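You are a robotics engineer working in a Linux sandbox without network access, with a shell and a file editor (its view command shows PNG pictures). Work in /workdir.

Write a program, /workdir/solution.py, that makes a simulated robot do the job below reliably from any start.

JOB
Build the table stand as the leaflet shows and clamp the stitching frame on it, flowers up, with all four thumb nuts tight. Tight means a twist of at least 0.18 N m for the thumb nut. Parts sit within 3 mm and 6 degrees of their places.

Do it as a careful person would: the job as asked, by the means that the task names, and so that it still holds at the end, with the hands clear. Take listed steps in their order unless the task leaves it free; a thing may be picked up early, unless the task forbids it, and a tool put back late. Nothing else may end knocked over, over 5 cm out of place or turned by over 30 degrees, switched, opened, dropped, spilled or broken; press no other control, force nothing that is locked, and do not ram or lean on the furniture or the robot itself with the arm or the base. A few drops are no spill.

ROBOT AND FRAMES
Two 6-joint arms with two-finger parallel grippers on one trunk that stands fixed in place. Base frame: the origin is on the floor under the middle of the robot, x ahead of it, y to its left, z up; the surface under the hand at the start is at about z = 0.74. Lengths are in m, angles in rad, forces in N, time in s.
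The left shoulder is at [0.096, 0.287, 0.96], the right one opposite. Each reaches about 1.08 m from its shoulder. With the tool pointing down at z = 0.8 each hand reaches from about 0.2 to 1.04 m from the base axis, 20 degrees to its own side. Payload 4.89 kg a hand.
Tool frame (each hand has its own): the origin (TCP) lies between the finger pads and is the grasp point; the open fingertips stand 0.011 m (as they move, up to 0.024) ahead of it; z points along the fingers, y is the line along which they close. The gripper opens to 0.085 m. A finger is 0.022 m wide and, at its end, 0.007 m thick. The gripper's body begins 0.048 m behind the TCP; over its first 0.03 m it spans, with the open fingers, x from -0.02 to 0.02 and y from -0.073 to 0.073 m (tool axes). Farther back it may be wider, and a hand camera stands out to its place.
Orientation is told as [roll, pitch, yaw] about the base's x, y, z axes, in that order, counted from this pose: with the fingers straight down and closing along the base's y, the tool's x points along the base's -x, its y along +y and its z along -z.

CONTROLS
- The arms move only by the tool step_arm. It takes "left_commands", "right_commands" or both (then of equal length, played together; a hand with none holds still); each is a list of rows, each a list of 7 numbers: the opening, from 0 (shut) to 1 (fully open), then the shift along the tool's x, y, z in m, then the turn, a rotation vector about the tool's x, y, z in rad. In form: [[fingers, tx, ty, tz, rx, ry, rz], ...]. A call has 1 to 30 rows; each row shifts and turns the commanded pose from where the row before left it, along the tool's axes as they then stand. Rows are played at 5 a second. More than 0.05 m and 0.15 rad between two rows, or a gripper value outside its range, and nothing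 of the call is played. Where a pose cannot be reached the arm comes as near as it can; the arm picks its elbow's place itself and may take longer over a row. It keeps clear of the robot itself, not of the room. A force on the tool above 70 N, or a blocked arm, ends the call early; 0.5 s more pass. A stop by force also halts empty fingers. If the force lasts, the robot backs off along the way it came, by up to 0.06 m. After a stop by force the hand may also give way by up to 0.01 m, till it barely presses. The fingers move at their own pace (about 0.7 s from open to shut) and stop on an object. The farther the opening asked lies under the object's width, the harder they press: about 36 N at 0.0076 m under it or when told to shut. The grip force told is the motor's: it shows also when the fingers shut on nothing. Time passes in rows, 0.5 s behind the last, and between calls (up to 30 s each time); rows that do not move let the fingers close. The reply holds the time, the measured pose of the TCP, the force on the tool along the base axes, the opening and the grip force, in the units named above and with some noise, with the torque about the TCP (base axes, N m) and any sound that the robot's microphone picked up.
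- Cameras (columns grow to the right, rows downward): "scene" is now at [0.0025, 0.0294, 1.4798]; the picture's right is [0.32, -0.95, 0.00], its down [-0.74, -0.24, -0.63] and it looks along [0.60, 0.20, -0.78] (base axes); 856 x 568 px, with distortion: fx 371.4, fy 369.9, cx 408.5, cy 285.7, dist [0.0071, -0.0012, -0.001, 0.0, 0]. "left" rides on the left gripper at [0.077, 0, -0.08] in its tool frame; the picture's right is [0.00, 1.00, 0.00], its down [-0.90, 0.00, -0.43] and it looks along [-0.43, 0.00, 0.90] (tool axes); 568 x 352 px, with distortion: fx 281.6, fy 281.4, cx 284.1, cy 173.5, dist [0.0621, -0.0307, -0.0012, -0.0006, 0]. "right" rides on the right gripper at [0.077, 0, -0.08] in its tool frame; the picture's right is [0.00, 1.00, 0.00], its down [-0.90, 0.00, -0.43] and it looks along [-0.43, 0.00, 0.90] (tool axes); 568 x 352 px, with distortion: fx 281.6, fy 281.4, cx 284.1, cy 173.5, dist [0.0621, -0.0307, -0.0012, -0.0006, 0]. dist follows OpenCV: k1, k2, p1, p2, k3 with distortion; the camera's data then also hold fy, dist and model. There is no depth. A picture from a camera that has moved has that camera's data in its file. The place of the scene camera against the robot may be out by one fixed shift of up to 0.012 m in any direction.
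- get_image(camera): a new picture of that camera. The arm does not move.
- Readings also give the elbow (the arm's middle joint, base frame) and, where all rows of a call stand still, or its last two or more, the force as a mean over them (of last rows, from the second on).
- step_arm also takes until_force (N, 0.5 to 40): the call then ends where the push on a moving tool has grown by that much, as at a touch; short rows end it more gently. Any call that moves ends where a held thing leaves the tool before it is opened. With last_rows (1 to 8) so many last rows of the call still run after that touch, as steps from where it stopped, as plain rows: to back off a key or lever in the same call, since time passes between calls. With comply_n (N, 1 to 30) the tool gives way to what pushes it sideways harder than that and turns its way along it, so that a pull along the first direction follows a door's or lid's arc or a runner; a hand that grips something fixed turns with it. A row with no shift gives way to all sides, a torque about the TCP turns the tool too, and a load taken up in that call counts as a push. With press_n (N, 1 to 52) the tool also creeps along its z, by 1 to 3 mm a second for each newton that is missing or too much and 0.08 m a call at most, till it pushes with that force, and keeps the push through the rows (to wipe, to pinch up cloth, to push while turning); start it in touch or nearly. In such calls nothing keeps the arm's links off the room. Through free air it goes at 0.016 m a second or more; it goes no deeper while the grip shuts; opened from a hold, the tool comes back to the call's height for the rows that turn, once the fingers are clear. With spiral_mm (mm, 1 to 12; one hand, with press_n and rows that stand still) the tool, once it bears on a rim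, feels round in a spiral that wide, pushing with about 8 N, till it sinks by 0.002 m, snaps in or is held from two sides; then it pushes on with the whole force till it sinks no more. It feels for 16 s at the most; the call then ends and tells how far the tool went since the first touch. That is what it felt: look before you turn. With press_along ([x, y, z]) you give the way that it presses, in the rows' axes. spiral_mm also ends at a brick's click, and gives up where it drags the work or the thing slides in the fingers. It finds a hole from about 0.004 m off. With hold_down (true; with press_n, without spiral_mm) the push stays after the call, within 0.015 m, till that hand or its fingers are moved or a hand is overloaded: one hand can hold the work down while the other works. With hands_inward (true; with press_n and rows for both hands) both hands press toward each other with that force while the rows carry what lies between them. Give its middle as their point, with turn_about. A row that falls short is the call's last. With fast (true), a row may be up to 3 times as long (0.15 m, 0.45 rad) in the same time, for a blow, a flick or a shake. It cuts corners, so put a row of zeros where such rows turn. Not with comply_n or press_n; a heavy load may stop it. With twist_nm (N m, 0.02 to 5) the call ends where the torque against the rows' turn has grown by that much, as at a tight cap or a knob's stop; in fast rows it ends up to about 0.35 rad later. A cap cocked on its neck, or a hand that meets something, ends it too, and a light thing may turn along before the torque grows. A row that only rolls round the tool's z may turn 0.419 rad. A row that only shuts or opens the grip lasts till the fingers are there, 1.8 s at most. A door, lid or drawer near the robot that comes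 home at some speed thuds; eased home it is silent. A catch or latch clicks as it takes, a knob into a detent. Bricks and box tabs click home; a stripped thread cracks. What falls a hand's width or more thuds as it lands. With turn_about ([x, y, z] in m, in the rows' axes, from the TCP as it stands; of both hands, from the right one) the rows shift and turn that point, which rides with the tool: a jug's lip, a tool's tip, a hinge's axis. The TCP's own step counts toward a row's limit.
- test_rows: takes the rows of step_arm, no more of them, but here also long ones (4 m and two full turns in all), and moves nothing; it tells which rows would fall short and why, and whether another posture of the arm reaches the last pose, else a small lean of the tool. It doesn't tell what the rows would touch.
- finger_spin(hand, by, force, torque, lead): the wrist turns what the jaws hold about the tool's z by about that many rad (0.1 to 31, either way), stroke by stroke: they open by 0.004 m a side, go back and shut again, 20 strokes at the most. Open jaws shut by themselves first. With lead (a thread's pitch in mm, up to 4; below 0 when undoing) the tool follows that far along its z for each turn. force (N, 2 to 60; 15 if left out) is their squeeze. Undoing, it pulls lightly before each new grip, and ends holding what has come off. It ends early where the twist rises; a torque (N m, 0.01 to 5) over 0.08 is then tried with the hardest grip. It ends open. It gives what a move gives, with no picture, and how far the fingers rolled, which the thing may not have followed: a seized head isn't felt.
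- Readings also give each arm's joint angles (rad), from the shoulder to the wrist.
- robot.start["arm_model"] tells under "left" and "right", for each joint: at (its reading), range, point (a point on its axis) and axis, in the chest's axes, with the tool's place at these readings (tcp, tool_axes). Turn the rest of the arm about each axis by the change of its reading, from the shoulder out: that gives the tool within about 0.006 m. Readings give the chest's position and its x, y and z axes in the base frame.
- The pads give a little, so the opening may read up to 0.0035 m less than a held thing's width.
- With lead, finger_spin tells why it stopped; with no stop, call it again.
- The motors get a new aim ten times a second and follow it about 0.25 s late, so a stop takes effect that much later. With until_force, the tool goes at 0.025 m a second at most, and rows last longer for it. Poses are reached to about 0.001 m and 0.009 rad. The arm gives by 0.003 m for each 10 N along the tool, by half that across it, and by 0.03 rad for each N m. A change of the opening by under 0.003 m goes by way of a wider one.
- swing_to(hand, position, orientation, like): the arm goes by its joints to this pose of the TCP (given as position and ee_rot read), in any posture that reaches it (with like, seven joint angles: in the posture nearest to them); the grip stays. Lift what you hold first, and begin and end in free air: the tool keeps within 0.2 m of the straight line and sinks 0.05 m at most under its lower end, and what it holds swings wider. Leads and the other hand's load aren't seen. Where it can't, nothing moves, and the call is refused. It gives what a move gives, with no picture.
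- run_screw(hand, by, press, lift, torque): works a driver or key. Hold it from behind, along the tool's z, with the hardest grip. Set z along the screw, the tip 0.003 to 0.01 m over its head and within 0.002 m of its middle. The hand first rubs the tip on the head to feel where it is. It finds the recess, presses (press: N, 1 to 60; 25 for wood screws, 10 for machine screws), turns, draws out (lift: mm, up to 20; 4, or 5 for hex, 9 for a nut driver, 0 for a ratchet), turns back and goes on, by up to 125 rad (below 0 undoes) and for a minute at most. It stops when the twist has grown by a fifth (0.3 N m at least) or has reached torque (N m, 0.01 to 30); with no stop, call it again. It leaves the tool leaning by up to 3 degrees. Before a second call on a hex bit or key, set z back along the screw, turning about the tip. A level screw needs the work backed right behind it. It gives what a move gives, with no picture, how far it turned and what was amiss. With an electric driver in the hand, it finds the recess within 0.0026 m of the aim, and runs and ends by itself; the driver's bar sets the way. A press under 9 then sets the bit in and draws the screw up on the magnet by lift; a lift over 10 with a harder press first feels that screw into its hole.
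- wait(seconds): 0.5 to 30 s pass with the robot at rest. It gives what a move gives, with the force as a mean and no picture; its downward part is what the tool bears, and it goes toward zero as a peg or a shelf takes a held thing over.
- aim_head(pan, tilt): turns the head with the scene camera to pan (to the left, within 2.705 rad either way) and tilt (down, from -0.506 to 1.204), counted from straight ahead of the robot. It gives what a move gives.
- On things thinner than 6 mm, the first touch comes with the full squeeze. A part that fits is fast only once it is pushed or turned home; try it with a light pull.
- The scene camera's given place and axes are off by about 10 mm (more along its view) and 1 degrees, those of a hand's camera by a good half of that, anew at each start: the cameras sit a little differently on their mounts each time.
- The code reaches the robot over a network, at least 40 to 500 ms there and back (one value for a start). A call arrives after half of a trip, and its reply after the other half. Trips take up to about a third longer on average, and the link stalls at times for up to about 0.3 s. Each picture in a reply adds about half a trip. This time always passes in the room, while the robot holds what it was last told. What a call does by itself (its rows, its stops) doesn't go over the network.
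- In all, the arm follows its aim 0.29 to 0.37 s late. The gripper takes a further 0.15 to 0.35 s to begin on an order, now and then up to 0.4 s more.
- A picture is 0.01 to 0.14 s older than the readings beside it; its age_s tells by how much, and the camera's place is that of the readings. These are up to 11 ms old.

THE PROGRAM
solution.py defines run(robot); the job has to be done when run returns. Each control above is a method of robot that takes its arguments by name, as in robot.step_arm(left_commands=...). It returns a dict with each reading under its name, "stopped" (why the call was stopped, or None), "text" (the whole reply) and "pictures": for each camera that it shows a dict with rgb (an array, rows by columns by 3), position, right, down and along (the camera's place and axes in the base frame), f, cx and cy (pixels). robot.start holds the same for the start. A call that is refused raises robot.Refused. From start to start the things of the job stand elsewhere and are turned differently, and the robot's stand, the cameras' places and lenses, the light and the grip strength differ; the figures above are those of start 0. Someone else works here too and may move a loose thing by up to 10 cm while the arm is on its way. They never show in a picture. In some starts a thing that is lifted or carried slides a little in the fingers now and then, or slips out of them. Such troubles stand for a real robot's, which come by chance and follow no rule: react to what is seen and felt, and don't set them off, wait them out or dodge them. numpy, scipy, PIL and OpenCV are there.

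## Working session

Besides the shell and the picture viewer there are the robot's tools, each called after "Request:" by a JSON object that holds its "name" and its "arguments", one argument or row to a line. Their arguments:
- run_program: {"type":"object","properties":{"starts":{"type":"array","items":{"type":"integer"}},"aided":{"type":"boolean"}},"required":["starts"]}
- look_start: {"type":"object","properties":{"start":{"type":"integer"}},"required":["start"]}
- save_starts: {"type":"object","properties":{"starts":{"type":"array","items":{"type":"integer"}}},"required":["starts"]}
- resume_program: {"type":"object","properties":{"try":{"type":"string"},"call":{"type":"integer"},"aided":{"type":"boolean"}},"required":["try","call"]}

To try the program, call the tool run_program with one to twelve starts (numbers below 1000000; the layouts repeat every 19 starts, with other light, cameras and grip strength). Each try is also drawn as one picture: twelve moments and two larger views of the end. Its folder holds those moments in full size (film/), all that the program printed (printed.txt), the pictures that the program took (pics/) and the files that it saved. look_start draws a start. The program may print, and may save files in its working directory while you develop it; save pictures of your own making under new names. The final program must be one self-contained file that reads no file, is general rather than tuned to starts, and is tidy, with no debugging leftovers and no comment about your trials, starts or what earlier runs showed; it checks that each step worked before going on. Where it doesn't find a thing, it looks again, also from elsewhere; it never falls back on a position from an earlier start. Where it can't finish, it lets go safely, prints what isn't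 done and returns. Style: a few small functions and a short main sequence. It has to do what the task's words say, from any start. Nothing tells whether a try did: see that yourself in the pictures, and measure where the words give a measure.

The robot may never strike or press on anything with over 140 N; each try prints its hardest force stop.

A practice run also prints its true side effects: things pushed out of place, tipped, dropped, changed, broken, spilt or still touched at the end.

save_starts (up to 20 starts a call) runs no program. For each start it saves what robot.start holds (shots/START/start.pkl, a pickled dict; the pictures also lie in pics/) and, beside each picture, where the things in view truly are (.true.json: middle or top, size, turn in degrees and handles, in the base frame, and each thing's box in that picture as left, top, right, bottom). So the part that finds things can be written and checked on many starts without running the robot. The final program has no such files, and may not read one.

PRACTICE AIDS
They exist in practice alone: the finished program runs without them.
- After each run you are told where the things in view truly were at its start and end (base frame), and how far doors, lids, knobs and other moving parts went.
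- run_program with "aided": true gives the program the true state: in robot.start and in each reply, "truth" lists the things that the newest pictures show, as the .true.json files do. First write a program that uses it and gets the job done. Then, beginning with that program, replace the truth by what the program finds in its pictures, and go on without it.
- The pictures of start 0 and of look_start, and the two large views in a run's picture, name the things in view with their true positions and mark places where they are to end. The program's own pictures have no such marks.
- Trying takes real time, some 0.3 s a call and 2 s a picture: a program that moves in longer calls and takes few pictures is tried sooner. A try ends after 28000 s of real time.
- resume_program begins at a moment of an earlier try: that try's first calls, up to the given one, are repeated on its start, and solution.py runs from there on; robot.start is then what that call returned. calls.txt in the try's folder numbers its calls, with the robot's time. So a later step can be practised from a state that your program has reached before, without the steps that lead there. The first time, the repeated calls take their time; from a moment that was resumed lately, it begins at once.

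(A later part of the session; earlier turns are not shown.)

Request:
{"name": "run_program", "arguments": {
  "starts": [601,602,603,604,605,606,607,608,609,610,611,612],
  "aided": true
}}

```text
start 601: the program ran to its end; ended at 2037 s after 717 calls; force stops 0; side effects: none; picture: runs/029_start601/film.png
truly, at the start (base frame, m): stand board middle [0.658, 0.252, 0.751], turned 95.0 degrees; stand leg middle [0.749, 0.039, 0.819], turned -92.0 degrees; toe clamp middle [0.596, -0.129, 0.75], turned 49.0 degrees; stand leg middle [0.747, -0.028, 0.819], turned -92.0 degrees; toe clamp middle [0.574, 0.053, 0.75], turned 103.0 degrees; stand leg middle [0.745, -0.094, 0.819], turned -92.0 degrees; toe clamp middle [0.583, -0.028, 0.75], turned -91.0 degrees; stand leg middle [0.743, -0.161, 0.819], turned -92.0 degrees; toe clamp middle [0.651, -0.186, 0.75], turned 176.0 degrees; side bar middle [0.792, 0.661, 0.75], turned -87.0 degrees; side bar middle [0.832, 0.539, 0.75], turned -86.0 degrees; stitching frame middle [0.57, 0.594, 0.747], turned -91.0 degrees; needle dish middle [0.651, 0.007, 0.752], turned -96.0 degrees; pincushion middle [0.893, 0.196, 0.762], turned 105.0 degrees; chart post middle [0.834, 0.002, 0.823], turned -87.0 degrees; stitch chart card middle [0.84, -0.132, 0.78], turned -87.0 degrees
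truly, at the end (base frame, m): stand board middle [0.658, 0.252, 0.751], turned 95.0 degrees; toe clamp middle [0.582, 0.13, 0.878], turned 95.0 degrees; toe clamp middle [0.563, 0.359, 0.878], turned 95.0 degrees; stand leg middle [0.571, 0.129, 0.821], turned 5.0 degrees; toe clamp middle [0.753, 0.144, 0.878], turned -85.0 degrees; stand leg middle [0.552, 0.359, 0.821], turned -87.0 degrees; toe clamp middle [0.734, 0.373, 0.878], turned -85.0 degrees; side bar middle [0.668, 0.133, 0.862], turned -85.0 degrees; side bar middle [0.648, 0.372, 0.862], turned 95.0 degrees; stitching frame middle [0.659, 0.251, 0.871], turned 95.0 degrees; chart post middle [0.834, 0.002, 0.823], turned -87.0 degrees; stitch chart card middle [0.84, -0.132, 0.78], turned -87.0 degrees; thumb nut middle [0.765, 0.145, 0.897], turned -50.0 degrees; thumb nut middle [0.552, 0.359, 0.897], turned -138.0 degrees; thumb nut middle [0.661, -0.178, 0.753], turned -168.0 degrees; thumb nut middle [0.745, 0.375, 0.897], turned -172.0 degrees
setback: dev drop
setback: dev drop
setback: dev drop
solution.py:1251: UserWarning: Gimbal lock detected. Setting third angle to zero since it is not possible to uniquely determine all angles.
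  found = mosaic.search(model, outline, self.rests(kind, dropped), others, len(lost), enough)
setback: dev drop
setback: dev drop
setback: dev drop
setback: dev drop
setback: dev drop
setback: dev drop
setback: dev drop
setback: no thumb nut can be taken
setback: no thumb nut can be taken
setback: no thumb nut can be taken
FAILED thumb nut no thumb nut can be taken
stopped: stop
not done: dish, pincushion, leg, leg, leg, leg, side bar, side bar, frame, toe clamp, toe clamp, toe clamp, toe clamp, thumb nut, thumb nut, thumb nut, thumb nut, chart post, card

start 602: the program ran to its end; ended at 2210 s after 830 calls; force stops 0; side effects: fs nut2 on the floor; picture: runs/029_start602/film.png
truly, at the start (base frame, m): stand board middle [0.687, 0.217, 0.751], turned -91.0 degrees; stand leg middle [0.755, 0.005, 0.819], turned -89.0 degrees; toe clamp middle [0.56, 0.027, 0.75], turned 33.0 degrees; stand leg middle [0.756, -0.062, 0.819], turned -89.0 degrees; toe clamp middle [0.684, 0.041, 0.75], turned -90.0 degrees; stand leg middle [0.758, -0.128, 0.819], turned -89.0 degrees; toe clamp middle [0.582, -0.095, 0.75], turned 89.0 degrees; stand leg middle [0.759, -0.195, 0.819], turned -89.0 degrees; toe clamp middle [0.499, 0.035, 0.75], turned -151.0 degrees; side bar middle [0.729, 0.51, 0.75], turned 1.0 degrees; side bar middle [0.911, 0.543, 0.75], turned -108.0 degrees; stitching frame middle [0.594, 0.517, 0.747], turned -90.0 degrees; needle dish middle [0.669, -0.048, 0.752], turned -106.0 degrees; pincushion middle [0.976, -0.065, 0.762], turned -90.0 degrees; chart post middle [0.833, -0.022, 0.823], turned -90.0 degrees; stitch chart card middle [0.831, -0.157, 0.78], turned -90.0 degrees
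truly, at the end (base frame, m): stand board middle [0.687, 0.217, 0.751], turned -91.0 degrees; toe clamp middle [0.599, 0.104, 0.878], turned 90.0 degrees; toe clamp middle [0.603, 0.332, 0.878], turned 90.0 degrees; stand leg middle [0.588, 0.103, 0.821], turned -2.0 degrees; toe clamp middle [0.771, 0.1, 0.878], turned -88.0 degrees; stand leg middle [0.592, 0.333, 0.821], turned 89.0 degrees; toe clamp middle [0.775, 0.33, 0.878], turned -91.0 degrees; side bar middle [0.689, 0.336, 0.862], turned 90.0 degrees; side bar middle [0.685, 0.097, 0.862], turned -91.0 degrees; stitching frame middle [0.687, 0.216, 0.871], turned -91.0 degrees; needle dish middle [0.577, 0.258, 0.768], turned -91.0 degrees; pincushion middle [0.574, 0.163, 0.771], turned -140.0 degrees; chart post middle [0.833, -0.022, 0.823], turned -90.0 degrees; stitch chart card middle [0.831, -0.157, 0.78], turned -90.0 degrees; thumb nut middle [0.782, 0.1, 0.897], turned -104.0 degrees; thumb nut middle [0.786, 0.33, 0.897], turned 81.0 degrees
setback: dev drop
setback: the left arm was stopped: stopped in row 4 (left hand): the force on the tool changed by as much as was asked; the commanded pose now lies on the row's line, as far along as the tool got
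setback: dev drop
setback: dev drop
setback: dev drop
solution.py:1251: UserWarning: Gimbal lock detected. Setting third angle to zero since it is not possible to uniquely determine all angles.
  found = mosaic.search(model, outline, self.rests(kind, dropped), others, len(lost), enough)
setback: dev drop
setback: dev drop
setback: dev drop
setback: dev drop
setback: dev drop
setback: dev drop
setback: no thumb nut can be taken
setback: no thumb nut can be taken
setback: no thumb nut can be taken
setback: no thumb nut can be taken
FAILED thumb nut no thumb nut can be taken
stopped: stop
not done: dish, pincushion, leg, leg, leg, leg, side bar, side bar, frame, toe clamp, toe clamp, toe clamp, toe clamp, thumb nut, thumb nut, thumb nut, thumb nut, chart post, card

start 603: the program ran to its end; ended at 2285 s after 721 calls; force stops 0; side effects: none; picture: runs/029_start603/film.png
truly, at the start (base frame, m): stand board middle [0.647, 0.269, 0.751], turned -91.0 degrees; stand leg middle [0.693, 0.078, 0.819], turned -90.0 degrees; toe clamp middle [0.856, 0.005, 0.75], turned -122.0 degrees; stand leg middle [0.693, 0.011, 0.819], turned -90.0 degrees; toe clamp middle [0.539, 0.083, 0.75], turned -75.0 degrees; stand leg middle [0.692, -0.055, 0.819], turned -90.0 degrees; toe clamp middle [0.496, -0.1, 0.75], turned 30.0 degrees; stand leg middle [0.692, -0.122, 0.819], turned -90.0 degrees; toe clamp middle [0.553, -0.182, 0.75], turned -160.0 degrees; side bar middle [0.698, 0.6, 0.75], turned 4.0 degrees; side bar middle [0.847, 0.596, 0.75], turned -146.0 degrees; stitching frame middle [0.555, 0.592, 0.747], turned -96.0 degrees; needle dish middle [0.615, -0.022, 0.752], turned -104.0 degrees; pincushion middle [0.897, -0.105, 0.762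], turned -162.0 degrees; chart post middle [0.778, 0.031, 0.823], turned -90.0 degrees; stitch chart card middle [0.776, -0.104, 0.78], turned -90.0 degrees
truly, at the end (base frame, m): stand board middle [0.647, 0.269, 0.751], turned -91.0 degrees; stand leg middle [0.551, 0.385, 0.821], turned 88.0 degrees; toe clamp middle [0.559, 0.155, 0.878], turned 90.0 degrees; stand leg middle [0.549, 0.155, 0.821], turned 178.0 degrees; toe clamp middle [0.562, 0.385, 0.878], turned 88.0 degrees; toe clamp middle [0.734, 0.383, 0.878], turned -89.0 degrees; stand leg middle [0.743, 0.153, 0.821], turned 178.0 degrees; toe clamp middle [0.731, 0.153, 0.878], turned -91.0 degrees; side bar middle [0.648, 0.388, 0.862], turned 90.0 degrees; side bar middle [0.645, 0.149, 0.862], turned -91.0 degrees; stitching frame middle [0.647, 0.269, 0.871], turned -91.0 degrees; needle dish middle [0.535, 0.31, 0.768], turned -91.0 degrees; pincushion middle [0.534, 0.215, 0.771], turned -33.0 degrees; chart post middle [0.778, 0.031, 0.823], turned -90.0 degrees; stitch chart card middle [0.781, -0.104, 0.78], turned -90.0 degrees; thumb nut middle [0.551, 0.385, 0.897], turned -166.0 degrees
setback: dev drop
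setback: the dish is not in the grip
setback: dev drop
setback: dev drop
setback: dev drop
solution.py:1251: UserWarning: Gimbal lock detected. Setting third angle to zero since it is not possible to uniquely determine all angles.
  found = mosaic.search(model, outline, self.rests(kind, dropped), others, len(lost), enough)
setback: dev drop
setback: dev drop
setback: dev drop
setback: dev drop
setback: dev drop
setback: dev drop
setback: dev drop
setback: the left arm was stopped: stopped in row 4 (left hand): the force on the tool changed by as much as was asked; the commanded pose now lies on the row's line, as far along as the tool got
stopped: stop
not done: dish, pincushion, leg, leg, leg, leg, side bar, side bar, frame, toe clamp, toe clamp, toe clamp, toe clamp, thumb nut, thumb nut, thumb nut, thumb nut, chart post, card

start 604: the program ran to its end; ended at 1508 s after 565 calls; force stops 0; side effects: none; picture: runs/029_start604/film.png
truly, at the start (base frame, m): stand board middle [0.584, 0.099, 0.751], turned -89.0 degrees; stand leg middle [0.646, -0.1, 0.819], turned -90.0 degrees; toe clamp middle [0.803, 0.019, 0.75], turned 92.0 degrees; stand leg middle [0.646, -0.167, 0.819], turned -90.0 degrees; toe clamp middle [0.39, 0.055, 0.75], turned -151.0 degrees; stand leg middle [0.646, -0.233, 0.819], turned -90.0 degrees; toe clamp middle [0.689, -0.355, 0.75], turned -87.0 degrees; stand leg middle [0.646, -0.3, 0.819], turned -90.0 degrees; toe clamp middle [0.469, -0.318, 0.75], turned -110.0 degrees; side bar middle [0.634, 0.411, 0.75], turned 0.0 degrees; side bar middle [0.763, 0.388, 0.75], turned 4.0 degrees; stitching frame middle [0.488, 0.416, 0.747], turned -80.0 degrees; needle dish middle [0.555, -0.118, 0.752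], turned 103.0 degrees; pincushion middle [0.582, -0.201, 0.762], turned 86.0 degrees; chart post middle [0.73, -0.129, 0.823], turned -87.0 degrees; stitch chart card middle [0.734, -0.264, 0.78], turned -87.0 degrees
truly, at the end (base frame, m): stand board middle [0.584, 0.098, 0.751], turned -89.0 degrees; stand leg middle [0.678, 0.216, 0.821], turned 92.0 degrees; toe clamp middle [0.542, -0.146, 0.752], turned -42.0 degrees; stand leg middle [0.684, -0.015, 0.821], turned -179.0 degrees; toe clamp middle [0.39, 0.055, 0.75], turned -151.0 degrees; stand leg middle [0.49, -0.019, 0.821], turned 1.0 degrees; toe clamp middle [0.689, -0.355, 0.75], turned -87.0 degrees; stand leg middle [0.484, 0.211, 0.821], turned 1.0 degrees; toe clamp middle [0.469, -0.318, 0.75], turned -110.0 degrees; side bar middle [0.581, 0.218, 0.862], turned 91.0 degrees; side bar middle [0.586, -0.021, 0.862], turned -89.0 degrees; stitching frame middle [0.583, 0.099, 0.873], turned -88.0 degrees; needle dish middle [0.471, 0.135, 0.768], turned -89.0 degrees; pincushion middle [0.473, 0.04, 0.771], turned -70.0 degrees; chart post middle [0.73, -0.129, 0.823], turned -87.0 degrees; stitch chart card middle [0.734, -0.264, 0.78], turned -87.0 degrees
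setback: dev drop
setback: dev drop
setback: dev drop
setback: the side bar slipped out
setback: dev drop
setback: the frame is not where it was
setback: dev drop
solution.py:1763: UserWarning: Gimbal lock detected. Setting third angle to zero since it is not possible to uniquely determine all angles.
  if DEV.get('go_on'): dev_go_on(bench, lambda: keep_trying(lambda: step(bench, kind, place), lambda: recover(bench), 4), kind); continue  # dev
solution.py:1676: UserWarning: Gimbal lock detected. Setting third angle to zero since it is not possible to uniquely determine all angles.
  nudge(bench, part)
setback: no toe clamp can be taken
solution.py:1251: UserWarning: Gimbal lock detected. Setting third angle to zero since it is not possible to uniquely determine all angles.
  found = mosaic.search(model, outline, self.rests(kind, dropped), others, len(lost), enough)
setback: no toe clamp can be taken
setback: no toe clamp can be taken
FAILED toe clamp no toe clamp can be taken
stopped: no toe clamp can be taken
not done: dish, pincushion, leg, leg, leg, leg, side bar, side bar, frame, toe clamp, toe clamp, toe clamp, toe clamp, thumb nut, thumb nut, thumb nut, thumb nut, chart post, card

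start 605: the program ran to its end; ended at 2190 s after 668 calls; force stops 0; side effects: none; picture: runs/029_start605/film.png
truly, at the start (base frame, m): stand board middle [0.641, 0.209, 0.751], turned -175.0 degrees; stand leg middle [0.696, 0.002, 0.819], turned -90.0 degrees; toe clamp middle [0.853, -0.098, 0.75], turned -166.0 degrees; stand leg middle [0.696, -0.065, 0.819], turned -90.0 degrees; toe clamp middle [0.571, -0.242, 0.75], turned -116.0 degrees; stand leg middle [0.696, -0.131, 0.819], turned -90.0 degrees; toe clamp middle [0.482, 0.006, 0.75], turned 8.0 degrees; stand leg middle [0.696, -0.198, 0.819], turned -90.0 degrees; toe clamp middle [0.573, 0.01, 0.75], turned -97.0 degrees; side bar middle [0.668, 0.556, 0.75], turned 9.0 degrees; side bar middle [0.855, 0.509, 0.75], turned 134.0 degrees; stitching frame middle [0.519, 0.546, 0.747], turned -92.0 degrees; needle dish middle [0.501, -0.146, 0.752], turned 156.0 degrees; pincushion middle [0.601, -0.086, 0.769], turned 63.0 degrees; chart post middle [0.792, -0.034, 0.823], turned -91.0 degrees; stitch chart card middle [0.788, -0.169, 0.78], turned -91.0 degrees
truly, at the end (base frame, m): stand board middle [0.641, 0.209, 0.751], turned -175.0 degrees; stand leg middle [0.764, 0.123, 0.821], turned -176.0 degrees; toe clamp middle [0.518, 0.284, 0.878], turned 5.0 degrees; stand leg middle [0.747, 0.316, 0.821], turned -176.0 degrees; toe clamp middle [0.535, 0.113, 0.878], turned -176.0 degrees; stand leg middle [0.535, 0.102, 0.821], turned -176.0 degrees; toe clamp middle [0.764, 0.135, 0.878], turned -175.0 degrees; stand leg middle [0.518, 0.295, 0.821], turned 4.0 degrees; toe clamp middle [0.748, 0.306, 0.878], turned 8.0 degrees; side bar middle [0.522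, 0.199, 0.862], turned -175.0 degrees; side bar middle [0.76, 0.221, 0.862], turned 5.0 degrees; stitching frame middle [0.64, 0.21, 0.871], turned -175.0 degrees; needle dish middle [0.671, 0.324, 0.768], turned 5.0 degrees; pincushion middle [0.576, 0.316, 0.771], turned -29.0 degrees; chart post middle [0.792, -0.034, 0.823], turned -91.0 degrees; stitch chart card middle [0.788, -0.169, 0.78], turned -91.0 degrees
setback: dev drop
setback: dev drop
setback: dev drop
setback: dev drop
setback: dev drop
solution.py:1251: UserWarning: Gimbal lock detected. Setting third angle to zero since it is not possible to uniquely determine all angles.
  found = mosaic.search(model, outline, self.rests(kind, dropped), others, len(lost), enough)
setback: dev drop
solution.py:1763: UserWarning: Gimbal lock detected. Setting third angle to zero since it is not possible to uniquely determine all angles.
  if DEV.get('go_on'): dev_go_on(bench, lambda: keep_trying(lambda: step(bench, kind, place), lambda: recover(bench), 4), kind); continue  # dev
setback: dev drop
setback: dev drop
setback: dev drop
setback: dev drop
setback: the thumb nut is not in the grip
stopped: stop
not done: dish, pincushion, leg, leg, leg, leg, side bar, side bar, frame, toe clamp, toe clamp, toe clamp, toe clamp, thumb nut, thumb nut, thumb nut, thumb nut, chart post, card

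start 606: the program ran to its end; ended at 1618 s after 507 calls; force stops 0; side effects: none; picture: runs/029_start606/film.png
truly, at the start (base frame, m): stand board middle [0.55, 0.224, 0.751], turned -88.0 degrees; stand leg middle [0.646, 0.0, 0.819], turned -90.0 degrees; toe clamp middle [0.501, 0.026, 0.75], turned -28.0 degrees; stand leg middle [0.646, -0.067, 0.819], turned -90.0 degrees; toe clamp middle [0.498, -0.047, 0.75], turned -149.0 degrees; stand leg middle [0.646, -0.133, 0.819], turned -90.0 degrees; toe clamp middle [0.494, -0.13, 0.75], turned -142.0 degrees; stand leg middle [0.646, -0.2, 0.819], turned -90.0 degrees; toe clamp middle [0.385, -0.173, 0.75], turned 177.0 degrees; side bar middle [0.631, 0.528, 0.75], turned -3.0 degrees; side bar middle [0.792, 0.602, 0.75], turned 133.0 degrees; stitching frame middle [0.497, 0.537, 0.747], turned -98.0 degrees; needle dish middle [0.576, -0.071, 0.752], turned -94.0 degrees; pincushion middle [0.438, -0.238, 0.762], turned 79.0 degrees; chart post middle [0.744, -0.045, 0.823], turned -91.0 degrees; stitch chart card middle [0.738, -0.18, 0.78], turned -91.0 degrees
truly, at the end (base frame, m): stand board middle [0.55, 0.224, 0.751], turned -88.0 degrees; stand leg middle [0.458, 0.105, 0.821], turned 91.0 degrees; toe clamp middle [0.459, 0.335, 0.878], turned 93.0 degrees; toe clamp middle [0.468, 0.107, 0.878], turned 94.0 degrees; toe clamp middle [0.63, 0.342, 0.878], turned -89.0 degrees; stand leg middle [0.448, 0.335, 0.821], turned 91.0 degrees; toe clamp middle [0.64, 0.113, 0.878], turned -88.0 degrees; side bar middle [0.544, 0.344, 0.862], turned 92.0 degrees; side bar middle [0.554, 0.105, 0.862], turned -87.0 degrees; stitching frame middle [0.549,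 0.224, 0.871], turned -87.0 degrees; needle dish middle [0.436, 0.26, 0.768], turned -88.0 degrees; pincushion middle [0.44, 0.165, 0.771], turned -26.0 degrees; chart post middle [0.744, -0.045, 0.823], turned -91.0 degrees; stitch chart card middle [0.738, -0.18, 0.78], turned -91.0 degrees; thumb nut middle [0.642, 0.343, 0.897], turned 23.0 degrees; thumb nut middle [0.652, 0.113, 0.897], turned -8.0 degrees
setback: dev drop
setback: dev drop
setback: dev drop
solution.py:1251: UserWarning: Gimbal lock detected. Setting third angle to zero since it is not possible to uniquely determine all angles.
  found = mosaic.search(model, outline, self.rests(kind, dropped), others, len(lost), enough)
setback: dev drop
setback: dev drop
setback: dev drop
setback: dev drop
setback: dev drop
setback: the thumb nut is not in the grip
setback: dev drop
setback: dev drop
stopped: stop
not done: dish, pincushion, leg, leg, leg, leg, side bar, side bar, frame, toe clamp, toe clamp, toe clamp, toe clamp, thumb nut, thumb nut, thumb nut, thumb nut, chart post, card

start 607: the program ran to its end; ended at 2127 s after 783 calls; force stops 0; side effects: fs nut0 on the floor; picture: runs/029_start607/film.png
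truly, at the start (base frame, m): stand board middle [0.537, 0.147, 0.751], turned -92.0 degrees; stand leg middle [0.609, -0.067, 0.819], turned -93.0 degrees; toe clamp middle [0.421, -0.063, 0.75], turned 96.0 degrees; stand leg middle [0.605, -0.134, 0.819], turned -93.0 degrees; toe clamp middle [0.437, -0.116, 0.75], turned -88.0 degrees; stand leg middle [0.601, -0.2, 0.819], turned -93.0 degrees; toe clamp middle [0.395, -0.206, 0.75], turned -33.0 degrees; stand leg middle [0.597, -0.267, 0.819], turned -93.0 degrees; toe clamp middle [0.409, -0.295, 0.75], turned -80.0 degrees; side bar middle [0.62, 0.499, 0.75], turned -7.0 degrees; side bar middle [0.744, 0.445, 0.75], turned -1.0 degrees; stitching frame middle [0.464, 0.484, 0.747], turned -95.0 degrees; needle dish middle [0.511, -0.099, 0.752], turned -91.0 degrees; pincushion middle [0.502, -0.163, 0.76], turned -3.0 degrees; chart post middle [0.709, -0.105, 0.823], turned -98.0 degrees; stitch chart card middle [0.687, -0.238, 0.78], turned -98.0 degrees
truly, at the end (base frame, m): stand board middle [0.537, 0.147, 0.751], turned -92.0 degrees; stand leg middle [0.436, 0.035, 0.821], turned 87.0 degrees; toe clamp middle [0.455, 0.264, 0.878], turned 88.0 degrees; toe clamp middle [0.627, 0.259, 0.878], turned -92.0 degrees; toe clamp middle [0.619, 0.03, 0.878], turned -92.0 degrees; stand leg middle [0.444, 0.265, 0.821], turned 88.0 degrees; toe clamp middle [0.447, 0.034, 0.878], turned 89.0 degrees; side bar middle [0.542, 0.265, 0.862], turned 88.0 degrees; side bar middle [0.533, 0.027, 0.862], turned -92.0 degrees; stitching frame middle [0.537, 0.146, 0.871], turned -92.0 degrees; needle dish middle [0.427, 0.19, 0.768], turned 88.0 degrees; pincushion middle [0.423, 0.095, 0.771],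 turned 18.0 degrees; chart post middle [0.709, -0.105, 0.823], turned -98.0 degrees; stitch chart card middle [0.687, -0.238, 0.78], turned -98.0 degrees; thumb nut middle [0.363, -0.086, 0.008], turned -61.0 degrees; thumb nut middle [0.63, 0.028, 0.897], turned -22.0 degrees
setback: dev drop
setback: dev drop
setback: dev drop
setback: dev drop
solution.py:1251: UserWarning: Gimbal lock detected. Setting third angle to zero since it is not possible to uniquely determine all angles.
  found = mosaic.search(model, outline, self.rests(kind, dropped), others, len(lost), enough)
setback: dev drop
setback: dev drop
setback: dev drop
setback: dev drop
setback: dev drop
setback: dev drop
setback: dev drop
setback: no thumb nut can be taken
setback: no thumb nut can be taken
setback: no thumb nut can be taken
setback: no thumb nut can be taken
FAILED thumb nut no thumb nut can be taken
stopped: stop
not done: dish, pincushion, leg, leg, leg, leg, side bar, side bar, frame, toe clamp, toe clamp, toe clamp, toe clamp, thumb nut, thumb nut, thumb nut, thumb nut, chart post, card

start 608: the program ran to its end; ended at 2306 s after 769 calls; force stops 0; side effects: none; picture: runs/029_start608/film.png
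truly, at the start (base frame, m): stand board middle [0.631, 0.26, 0.751], turned -90.0 degrees; stand leg middle [0.7, 0.043, 0.819], turned -93.0 degrees; toe clamp middle [0.435, 0.227, 0.75], turned 1.0 degrees; stand leg middle [0.696, -0.024, 0.819], turned -93.0 degrees; toe clamp middle [0.457, 0.011, 0.75], turned 134.0 degrees; stand leg middle [0.692, -0.09, 0.819], turned -93.0 degrees; toe clamp middle [0.611, 0.064, 0.75], turned 176.0 degrees; stand leg middle [0.689, -0.157, 0.819], turned -93.0 degrees; toe clamp middle [0.443, -0.068, 0.75], turned -149.0 degrees; side bar middle [0.717, 0.621, 0.75], turned 44.0 degrees; side bar middle [0.839, 0.361, 0.75], turned 7.0 degrees; stitching frame middle [0.518, 0.57, 0.747], turned -87.0 degrees; needle dish middle [0.53, -0.08, 0.752], turned 158.0 degrees; pincushion middle [0.834, 0.148, 0.762], turned 87.0 degrees; chart post middle [0.781, 0.015, 0.823], turned -90.0 degrees; stitch chart card middle [0.779, -0.12, 0.78], turned -90.0 degrees
truly, at the end (base frame, m): stand board middle [0.631, 0.26, 0.751], turned -90.0 degrees; stand leg middle [0.534, 0.145, 0.821], turned 89.0 degrees; toe clamp middle [0.717, 0.145, 0.878], turned -90.0 degrees; toe clamp middle [0.545, 0.375, 0.878], turned 91.0 degrees; toe clamp middle [0.545, 0.145, 0.878], turned 91.0 degrees; stand leg middle [0.534, 0.375, 0.821], turned 89.0 degrees; toe clamp middle [0.716, 0.375, 0.878], turned -91.0 degrees; side bar middle [0.63, 0.38, 0.862], turned 90.0 degrees; side bar middle [0.631, 0.141, 0.862], turned -90.0 degrees; stitching frame middle [0.631, 0.26, 0.871], turned -90.0 degrees; needle dish middle [0.519, 0.3, 0.768], turned 90.0 degrees; pincushion middle [0.519, 0.205, 0.771], turned 117.0 degrees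; chart post middle [0.781, 0.015, 0.823], turned -90.0 degrees; stitch chart card middle [0.779, -0.12, 0.78], turned -90.0 degrees; thumb nut middle [0.534, 0.145, 0.897], turned -62.0 degrees; thumb nut middle [0.728, 0.145, 0.897], turned -61.0 degrees
setback: dev drop
setback: dev drop
setback: dev drop
setback: dev drop
setback: dev drop
solution.py:1251: UserWarning: Gimbal lock detected. Setting third angle to zero since it is not possible to uniquely determine all angles.
  found = mosaic.search(model, outline, self.rests(kind, dropped), others, len(lost), enough)
setback: dev drop
setback: dev drop
setback: dev drop
setback: dev drop
setback: dev drop
setback: the thumb nut is not in the grip
setback: the thumb nut is not in the grip
setback: the thumb nut is not in the grip
stopped: stop
not done: dish, pincushion, leg, leg, leg, leg, side bar, side bar, frame, toe clamp, toe clamp, toe clamp, toe clamp, thumb nut, thumb nut, thumb nut, thumb nut, chart post, card

start 609: the program did not end by itself; ended at 774 s after 309 calls; force stops 0; side effects: none; picture: runs/029_start609/film.png
truly, at the start (base frame, m): stand board middle [0.583, 0.162, 0.751], turned -91.0 degrees; stand leg middle [0.66, -0.053, 0.819], turned -94.0 degrees; toe clamp middle [0.578, -0.106, 0.75], turned -126.0 degrees; stand leg middle [0.656, -0.12, 0.819], turned -94.0 degrees; toe clamp middle [0.405, 0.004, 0.75], turned 1.0 degrees; stand leg middle [0.652, -0.185, 0.819], turned -94.0 degrees; toe clamp middle [0.49, -0.121, 0.75], turned 114.0 degrees; stand leg middle [0.647, -0.252, 0.819], turned -94.0 degrees; toe clamp middle [0.46, -0.253, 0.75], turned 126.0 degrees; side bar middle [0.639, 0.475, 0.75], turned -1.0 degrees; side bar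 middle [0.82, 0.429, 0.75], turned 35.0 degrees; stitching frame middle [0.496, 0.475, 0.747], turned -89.0 degrees; needle dish middle [0.554, -0.312, 0.752], turned -164.0 degrees; pincushion middle [0.553, -0.128, 0.763], turned 162.0 degrees; chart post middle [0.731, -0.085, 0.823], turned -90.0 degrees; stitch chart card middle [0.729, -0.22, 0.78], turned -90.0 degrees
truly, at the end (base frame, m): 
setback: dev drop
setback: the left arm was stopped: stopped in row 4 (left hand): the force on the tool changed by as much as was asked; the commanded pose now lies on the row's line, as far along as the tool got
setback: the left arm was stopped: stopped in row 3 (left hand): the force on the tool changed by as much as was asked; the commanded pose now lies on the row's line, as far along as the tool got
setback: the left arm was stopped: stopped in row 4 (left hand): the force on the tool changed by as much as was asked; the commanded pose now lies on the row's line, as far along as the tool got
FAILED dish the left arm was stopped: stopped in row 4 (left hand): the force on the tool changed by as much as was asked; the commanded pose now lies on the row's line, as far along as the tool got
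solution.py:1763: UserWarning: Gimbal lock detected. Setting third angle to zero since it is not possible to uniquely determine all angles.
  if DEV.get('go_on'): dev_go_on(bench, lambda: keep_trying(lambda: step(bench, kind, place), lambda: recover(bench), 4), kind); continue  # dev
setback: dev drop
setback: the leg slipped out
setback: dev drop
setback: dev drop

start 610: the program ran to its end; ended at 877 s after 378 calls; force stops 0; side effects: none; picture: runs/029_start610/film.png
truly, at the start (base frame, m): stand board middle [0.579, 0.267, 0.751], turned -88.0 degrees; stand leg middle [0.599, 0.074, 0.819], turned -91.0 degrees; toe clamp middle [0.387, 0.07, 0.75], turned -11.0 degrees; stand leg middle [0.598, 0.007, 0.819], turned -91.0 degrees; toe clamp middle [0.351, 0.182, 0.75], turned -18.0 degrees; stand leg middle [0.597, -0.059, 0.819], turned -91.0 degrees; toe clamp middle [0.446, -0.057, 0.75], turned -38.0 degrees; stand leg middle [0.596, -0.126, 0.819], turned -91.0 degrees; toe clamp middle [0.441, -0.172, 0.75], turned -77.0 degrees; side bar middle [0.597, 0.577, 0.75], turned -6.0 degrees; side bar middle [0.742, 0.568, 0.75], turned -178.0 degrees; stitching frame middle [0.451, 0.579, 0.747], turned -90.0 degrees; needle dish middle [0.511, 0.054, 0.752], turned -68.0 degrees; pincushion middle [0.365, -0.17, 0.762], turned -13.0 degrees; chart post middle [0.705, 0.006, 0.823], turned -101.0 degrees; stitch chart card middle [0.678, -0.126, 0.78], turned -101.0 degrees
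truly, at the end (base frame, m): stand board middle [0.579, 0.267, 0.751], turned -88.0 degrees; stand leg middle [0.479, 0.379, 0.821], turned 91.0 degrees; toe clamp middle [0.387, 0.07, 0.75], turned -11.0 degrees; stand leg middle [0.485, 0.149, 0.821], turned -178.0 degrees; toe clamp middle [0.351, 0.182, 0.75], turned -18.0 degrees; stand leg middle [0.672, 0.385, 0.821], turned -179.0 degrees; toe clamp middle [0.446, -0.057, 0.75], turned -38.0 degrees; stand leg middle [0.679, 0.155, 0.821], turned -178.0 degrees; toe clamp middle [0.389, 0.39, 0.752], turned 67.0 degrees; side bar middle [0.581, 0.147, 0.862], turned -88.0 degrees; side bar middle [0.575, 0.386, 0.862], turned 92.0 degrees; stitching frame middle [0.579, 0.266, 0.871], turned -89.0 degrees; needle dish middle [0.466, 0.304, 0.768], turned -88.0 degrees; pincushion middle [0.468, 0.209, 0.771], turned -108.0 degrees; chart post middle [0.705, 0.006, 0.823], turned -101.0 degrees; stitch chart card middle [0.678, -0.126, 0.78], turned -101.0 degrees
setback: dev drop
setback: dev drop
setback: dev drop
solution.py:1251: UserWarning: Gimbal lock detected. Setting third angle to zero since it is not possible to uniquely determine all angles.
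  found = mosaic.search(model, outline, self.rests(kind, dropped), others, len(lost), enough)
setback: the side bar slipped out
setback: dev drop
setback: dev drop
solution.py:1763: UserWarning: Gimbal lock detected. Setting third angle to zero since it is not possible to uniquely determine all angles.
  if DEV.get('go_on'): dev_go_on(bench, lambda: keep_trying(lambda: step(bench, kind, place), lambda: recover(bench), 4), kind); continue  # dev
setback: dev drop
solution.py:1676: UserWarning: Gimbal lock detected. Setting third angle to zero since it is not possible to uniquely determine all angles.
  nudge(bench, part)
setback: no toe clamp can be taken
setback: no toe clamp can be taken
FAILED toe clamp no toe clamp can be taken
stopped: no toe clamp can be taken
not done: dish, pincushion, leg, leg, leg, leg, side bar, side bar, frame, toe clamp, toe clamp, toe clamp, toe clamp, thumb nut, thumb nut, thumb nut, thumb nut, chart post, card

start 611: the program did not end by itself; ended at 640 s after 275 calls; force stops 0; side effects: none; picture: runs/029_start611/film.png
truly, at the start (base frame, m): stand board middle [0.68, 0.306, 0.751], turned -93.0 degrees; stand leg middle [0.703, 0.083, 0.819], turned -89.0 degrees; toe clamp middle [0.518, 0.106, 0.75], turned -95.0 degrees; stand leg middle [0.705, 0.016, 0.819], turned -89.0 degrees; toe clamp middle [0.564, -0.03, 0.75], turned -147.0 degrees; stand leg middle [0.707, -0.05, 0.819], turned -89.0 degrees; toe clamp middle [0.489, 0.167, 0.75], turned 30.0 degrees; stand leg middle [0.709, -0.117, 0.819], turned -89.0 degrees; toe clamp middle [0.627, -0.106, 0.75], turned -103.0 degrees; side bar middle [0.666, 0.619, 0.75], turned 176.0 degrees; side bar middle [0.902, 0.582, 0.75], turned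 123.0 degrees; stitching frame middle [0.532, 0.621, 0.747], turned -96.0 degrees; needle dish middle [0.618, 0.069, 0.752], turned -81.0 degrees; pincushion middle [0.629, -0.03, 0.769], turned 101.0 degrees; chart post middle [0.808, 0.054, 0.823], turned -88.0 degrees; stitch chart card middle [0.811, -0.081, 0.78], turned -88.0 degrees
truly, at the end (base frame, m): stand board middle [0.68, 0.306, 0.751], turned -93.0 degrees; stand leg middle [0.576, 0.197, 0.821], turned 87.0 degrees; toe clamp middle [0.518, 0.106, 0.75], turned -95.0 degrees; stand leg middle [0.783, 0.415, 0.821], turned 176.0 degrees; toe clamp middle [0.564, -0.03, 0.75], turned -147.0 degrees; stand leg middle [0.77, 0.186, 0.821], turned 177.0 degrees; toe clamp middle [0.489, 0.167, 0.75], turned 30.0 degrees; stand leg middle [0.589, 0.426, 0.821], turned 87.0 degrees; toe clamp middle [0.627, -0.106, 0.75], turned -103.0 degrees; side bar middle [0.673, 0.187, 0.862], turned -93.0 degrees; side bar middle [0.828, 0.527, 0.75], turned 110.0 degrees; stitching frame middle [0.532, 0.621, 0.747], turned -96.0 degrees; needle dish middle [0.57, 0.353, 0.771], turned -94.0 degrees; pincushion middle [0.565, 0.258, 0.771], turned 120.0 degrees; chart post middle [0.808, 0.054, 0.823], turned -88.0 degrees; stitch chart card middle [0.811, -0.081, 0.78], turned -88.0 degrees
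setback: dev drop
setback: the dish slipped out
setback: dev drop
setback: dev drop
solution.py:1251: UserWarning: Gimbal lock detected. Setting third angle to zero since it is not possible to uniquely determine all angles.
  found = mosaic.search(model, outline, self.rests(kind, dropped), others, len(lost), enough)
setback: the side bar slipped out
setback: dev drop

start 612: the program ran to its end; ended at 1898 s after 617 calls; force stops 0; side effects: none; picture: runs/029_start612/film.png
truly, at the start (base frame, m): stand board middle [0.593, 0.212, 0.751], turned -91.0 degrees; stand leg middle [0.651, -0.021, 0.819], turned -95.0 degrees; toe clamp middle [0.415, 0.011, 0.75], turned -103.0 degrees; stand leg middle [0.645, -0.088, 0.819], turned -95.0 degrees; toe clamp middle [0.818, -0.109, 0.75], turned -155.0 degrees; stand leg middle [0.64, -0.154, 0.819], turned -95.0 degrees; toe clamp middle [0.415, -0.1, 0.75], turned -108.0 degrees; stand leg middle [0.634, -0.22, 0.819], turned -95.0 degrees; toe clamp middle [0.492, -0.161, 0.75], turned -109.0 degrees; side bar middle [0.638, 0.509, 0.75], turned -1.0 degrees; side bar middle [0.815, 0.546, 0.75], turned 178.0 degrees; stitching frame middle [0.514, 0.52, 0.747], turned -90.0 degrees; needle dish middle [0.514, 0.009, 0.752], turned 171.0 degrees; pincushion middle [0.48, -0.071, 0.762], turned 11.0 degrees; chart post middle [0.727, -0.031, 0.823], turned -87.0 degrees; stitch chart card middle [0.733, -0.166, 0.78], turned -87.0 degrees
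truly, at the end (base frame, m): stand board middle [0.593, 0.21, 0.751], turned -91.0 degrees; stand leg middle [0.495, 0.097, 0.821], turned 90.0 degrees; toe clamp middle [0.506, 0.096, 0.878], turned 89.0 degrees; toe clamp middle [0.508, 0.326, 0.878], turned 89.0 degrees; toe clamp middle [0.68, 0.325, 0.878], turned -91.0 degrees; stand leg middle [0.498, 0.326, 0.821], turned 88.0 degrees; toe clamp middle [0.678, 0.094, 0.878], turned -90.0 degrees; side bar middle [0.594, 0.33, 0.862], turned 89.0 degrees; side bar middle [0.592, 0.091, 0.862], turned -91.0 degrees; stitching frame middle [0.594, 0.211, 0.871], turned -91.0 degrees; needle dish middle [0.482, 0.252, 0.768], turned 89.0 degrees; pincushion middle [0.481, 0.157, 0.771], turned 85.0 degrees; chart post middle [0.727, -0.031, 0.823], turned -87.0 degrees; stitch chart card middle [0.733, -0.166, 0.78], turned -87.0 degrees; thumb nut middle [0.435, 0.173, 0.748], turned 149.0 degrees; thumb nut middle [0.498, 0.326, 0.897], turned 18.0 degrees
setback: dev drop
setback: dev drop
setback: dev drop
setback: dev drop
solution.py:1251: UserWarning: Gimbal lock detected. Setting third angle to zero since it is not possible to uniquely determine all angles.
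  found = mosaic.search(model, outline, self.rests(kind, dropped), others, len(lost), enough)
setback: dev drop
setback: dev drop
setback: dev drop
setback: dev drop
setback: dev drop
setback: dev drop
setback: dev drop
setback: the thumb nut is not in the grip
setback: the thumb nut is not in the grip
solution.py:1745: UserWarning: Gimbal lock detected. Setting third angle to zero since it is not possible to uniquely determine all angles.
  nut = mount(bench, kind, place)
setback: the thumb nut is not in the grip
FAILED thumb nut the thumb nut is not in the grip
stopped: stop
not done: dish, pincushion, leg, leg, leg, leg, side bar, side bar, frame, toe clamp, toe clamp, toe clamp, toe clamp, thumb nut, thumb nut, thumb nut, thumb nut, chart post, card
```

```bash
cd /workdir && ls runs/029_start609 runs/029_start611 && for s in 609 611; do echo "== $s"; tail -n 25 runs/029_start$s/log.txt | cut -c1-220; echo; tail -n 8 runs/029_start$s/printed.txt | cut -c1-220; tail -n 5 runs/029_start$s/calls.txt | cut -c1-200; done
```

```text
runs/029_start609:
calls.txt
film
film.png
log.txt
pics
printed.txt
solution.py
st

runs/029_start611:
calls.txt
film
film.png
log.txt
pics
printed.txt
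solution.py
st
== 609
      miss [-2.25  0.99  0.7 ] [-0.07  0.3  -0.2 ] 0.47
  gripped 39.1 of 39.0 [-0.6 -0.1  3.1] 745.9 35.4
      miss [-0.4  -0.47 -0.43] [-0.07  0.3  -0.2 ] 0.34
   travel left 0.875 spare 0.159 
DROP side bar [748.8, 401.8, 901.7, -179.9, 0.0, 138.8]
SETBACK dev drop
      miss [ 0.2  -0.38  0.02] [-0.  0. -0.] 0.49
   travel left 0.97 spare 0.18 
      miss [ 0.57 -1.15 -1.16] [ 0.11 -0.16 -0.23] 0.36
      mount [0.32, -0.03, -0.09, -0.02, 0.03, -0.01]
      pic 87 call 303
   travel left 0.969 spare 0.185 
      miss [ 1.17 -2.04  0.58] [ 0.21 -0.2  -0.25] 0.37
      mount [0.16, 0.37, 0.14, -0.03, 0.02, 0.09]
      pic 88 call 305
   travel left 0.96 spare 0.13 
      miss [1.21 0.08 0.03] [ 0.27 -0.01  0.  ] 0.37
      mount [-0.07, 0.18, -0.05, -0.05, -0.04, 0.08]
      pic 89 call 307
   travel left 0.96 spare 0.13 
      miss [ 0.11 -0.08 -0.16] [ 0.37 -0.    0.09] 0.31
      mount [-0.5, -0.21, -0.12, -0.01, 0.01, 0.14]
      pic 90 call 309
  review frame 0.78 [0.1, -0.1, 0.0, 0.0, 0.0, -0.0]
  recall side bar board 0.38 [-0.9, 2.5, 43.1, -2.1, -3.7, 0.1]

setback: the left arm was stopped: stopped in row 4 (left hand): the force on the tool changed by as much as was asked; the commanded pose now lies on the row's line, as far along as the tool got
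FAILED dish the left arm was stopped: stopped in row 4 (left hand): the force on the tool changed by as much as was asked; the commanded pose now lies on the row's line, as far along as the tool got
solution.py:1763: UserWarning: Gimbal lock detected. Setting third angle to zero since it is not possible to uniquely determine all angles.
  if DEV.get('go_on'): dev_go_on(bench, lambda: keep_trying(lambda: step(bench, kind, place), lambda: recover(bench), 4), kind); continue  # dev
setback: dev drop
setback: the leg slipped out
setback: dev drop
setback: dev drop
305 765.2 s get_image
306 769.2 s step_arm
307 769.5 s get_image
308 773.7 s step_arm
309 774.1 s get_image
== 611
SETBACK dev drop
      miss [0.61 0.53 0.65] [ 0.   -0.    0.11] 0.49
   travel left 0.97 spare 0.179 
      miss [0.92 0.32 0.01] [0.09 0.39 0.18] 0.38
      mount [0.46, -0.57, -0.19, -0.1, -0.04, 0.05]
      pic 73 call 268
   travel left 0.97 spare 0.198 
      miss [-0.12 -0.36  0.24] [-0.05  0.25  0.23] 0.37
      mount [0.34, 0.3, -0.14, 0.03, -0.1, 0.05]
      pic 74 call 270
   travel left 0.96 spare 0.144 
      miss [0.21 0.65 0.4 ] [-0.25 -0.03  0.02] 0.37
      mount [0.04, 0.11, 0.17, 0.07, -0.07, -0.02]
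      pic 75 call 272
   travel left 0.96 spare 0.143 
      miss [ 0.34  0.46 -0.39] [0.06 0.03 0.07] 0.31
      mount [-0.28, -0.13, -0.12, -0.01, 0.08, 0.04]
      pic 76 call 274
  review board 0.8 [0.0, -0.2, 0.0, 0.0, 0.0, -0.0]
  review leg rack 0.7 [0.4, 0.4, 0.0, 0.0, 0.0, 0.1]
  review frame 0.79 [-0.3, 0.2, 0.0, 0.0, 0.0, -0.0]
  review thumb nut 0.78 [0.1, 0.5, 0.0, 0.0, 0.0, -3.2]
  recall side bar board 0.16 [-2.9, -3.0, 1.1, 0.1, 1.1, -0.0]
  search side bar 24 2 [(0.88, [827.0, 527.0, 739.0, 0.0, 0.0, 110.0]), (0.39, [799.0, 283.0, 779.0, 180.0, -6.0, 175.0])]
==== call 275 cpu 57 real 1201

setback: dev drop
setback: the dish slipped out
setback: dev drop
setback: dev drop
solution.py:1251: UserWarning: Gimbal lock detected. Setting third angle to zero since it is not possible to uniquely determine all angles.
  found = mosaic.search(model, outline, self.rests(kind, dropped), others, len(lost), enough)
setback: the side bar slipped out
setback: dev drop
271 625.6 s step_arm
272 625.8 s get_image
273 629.8 s step_arm
274 630.1 s get_image
275 639.8 s get_image
```

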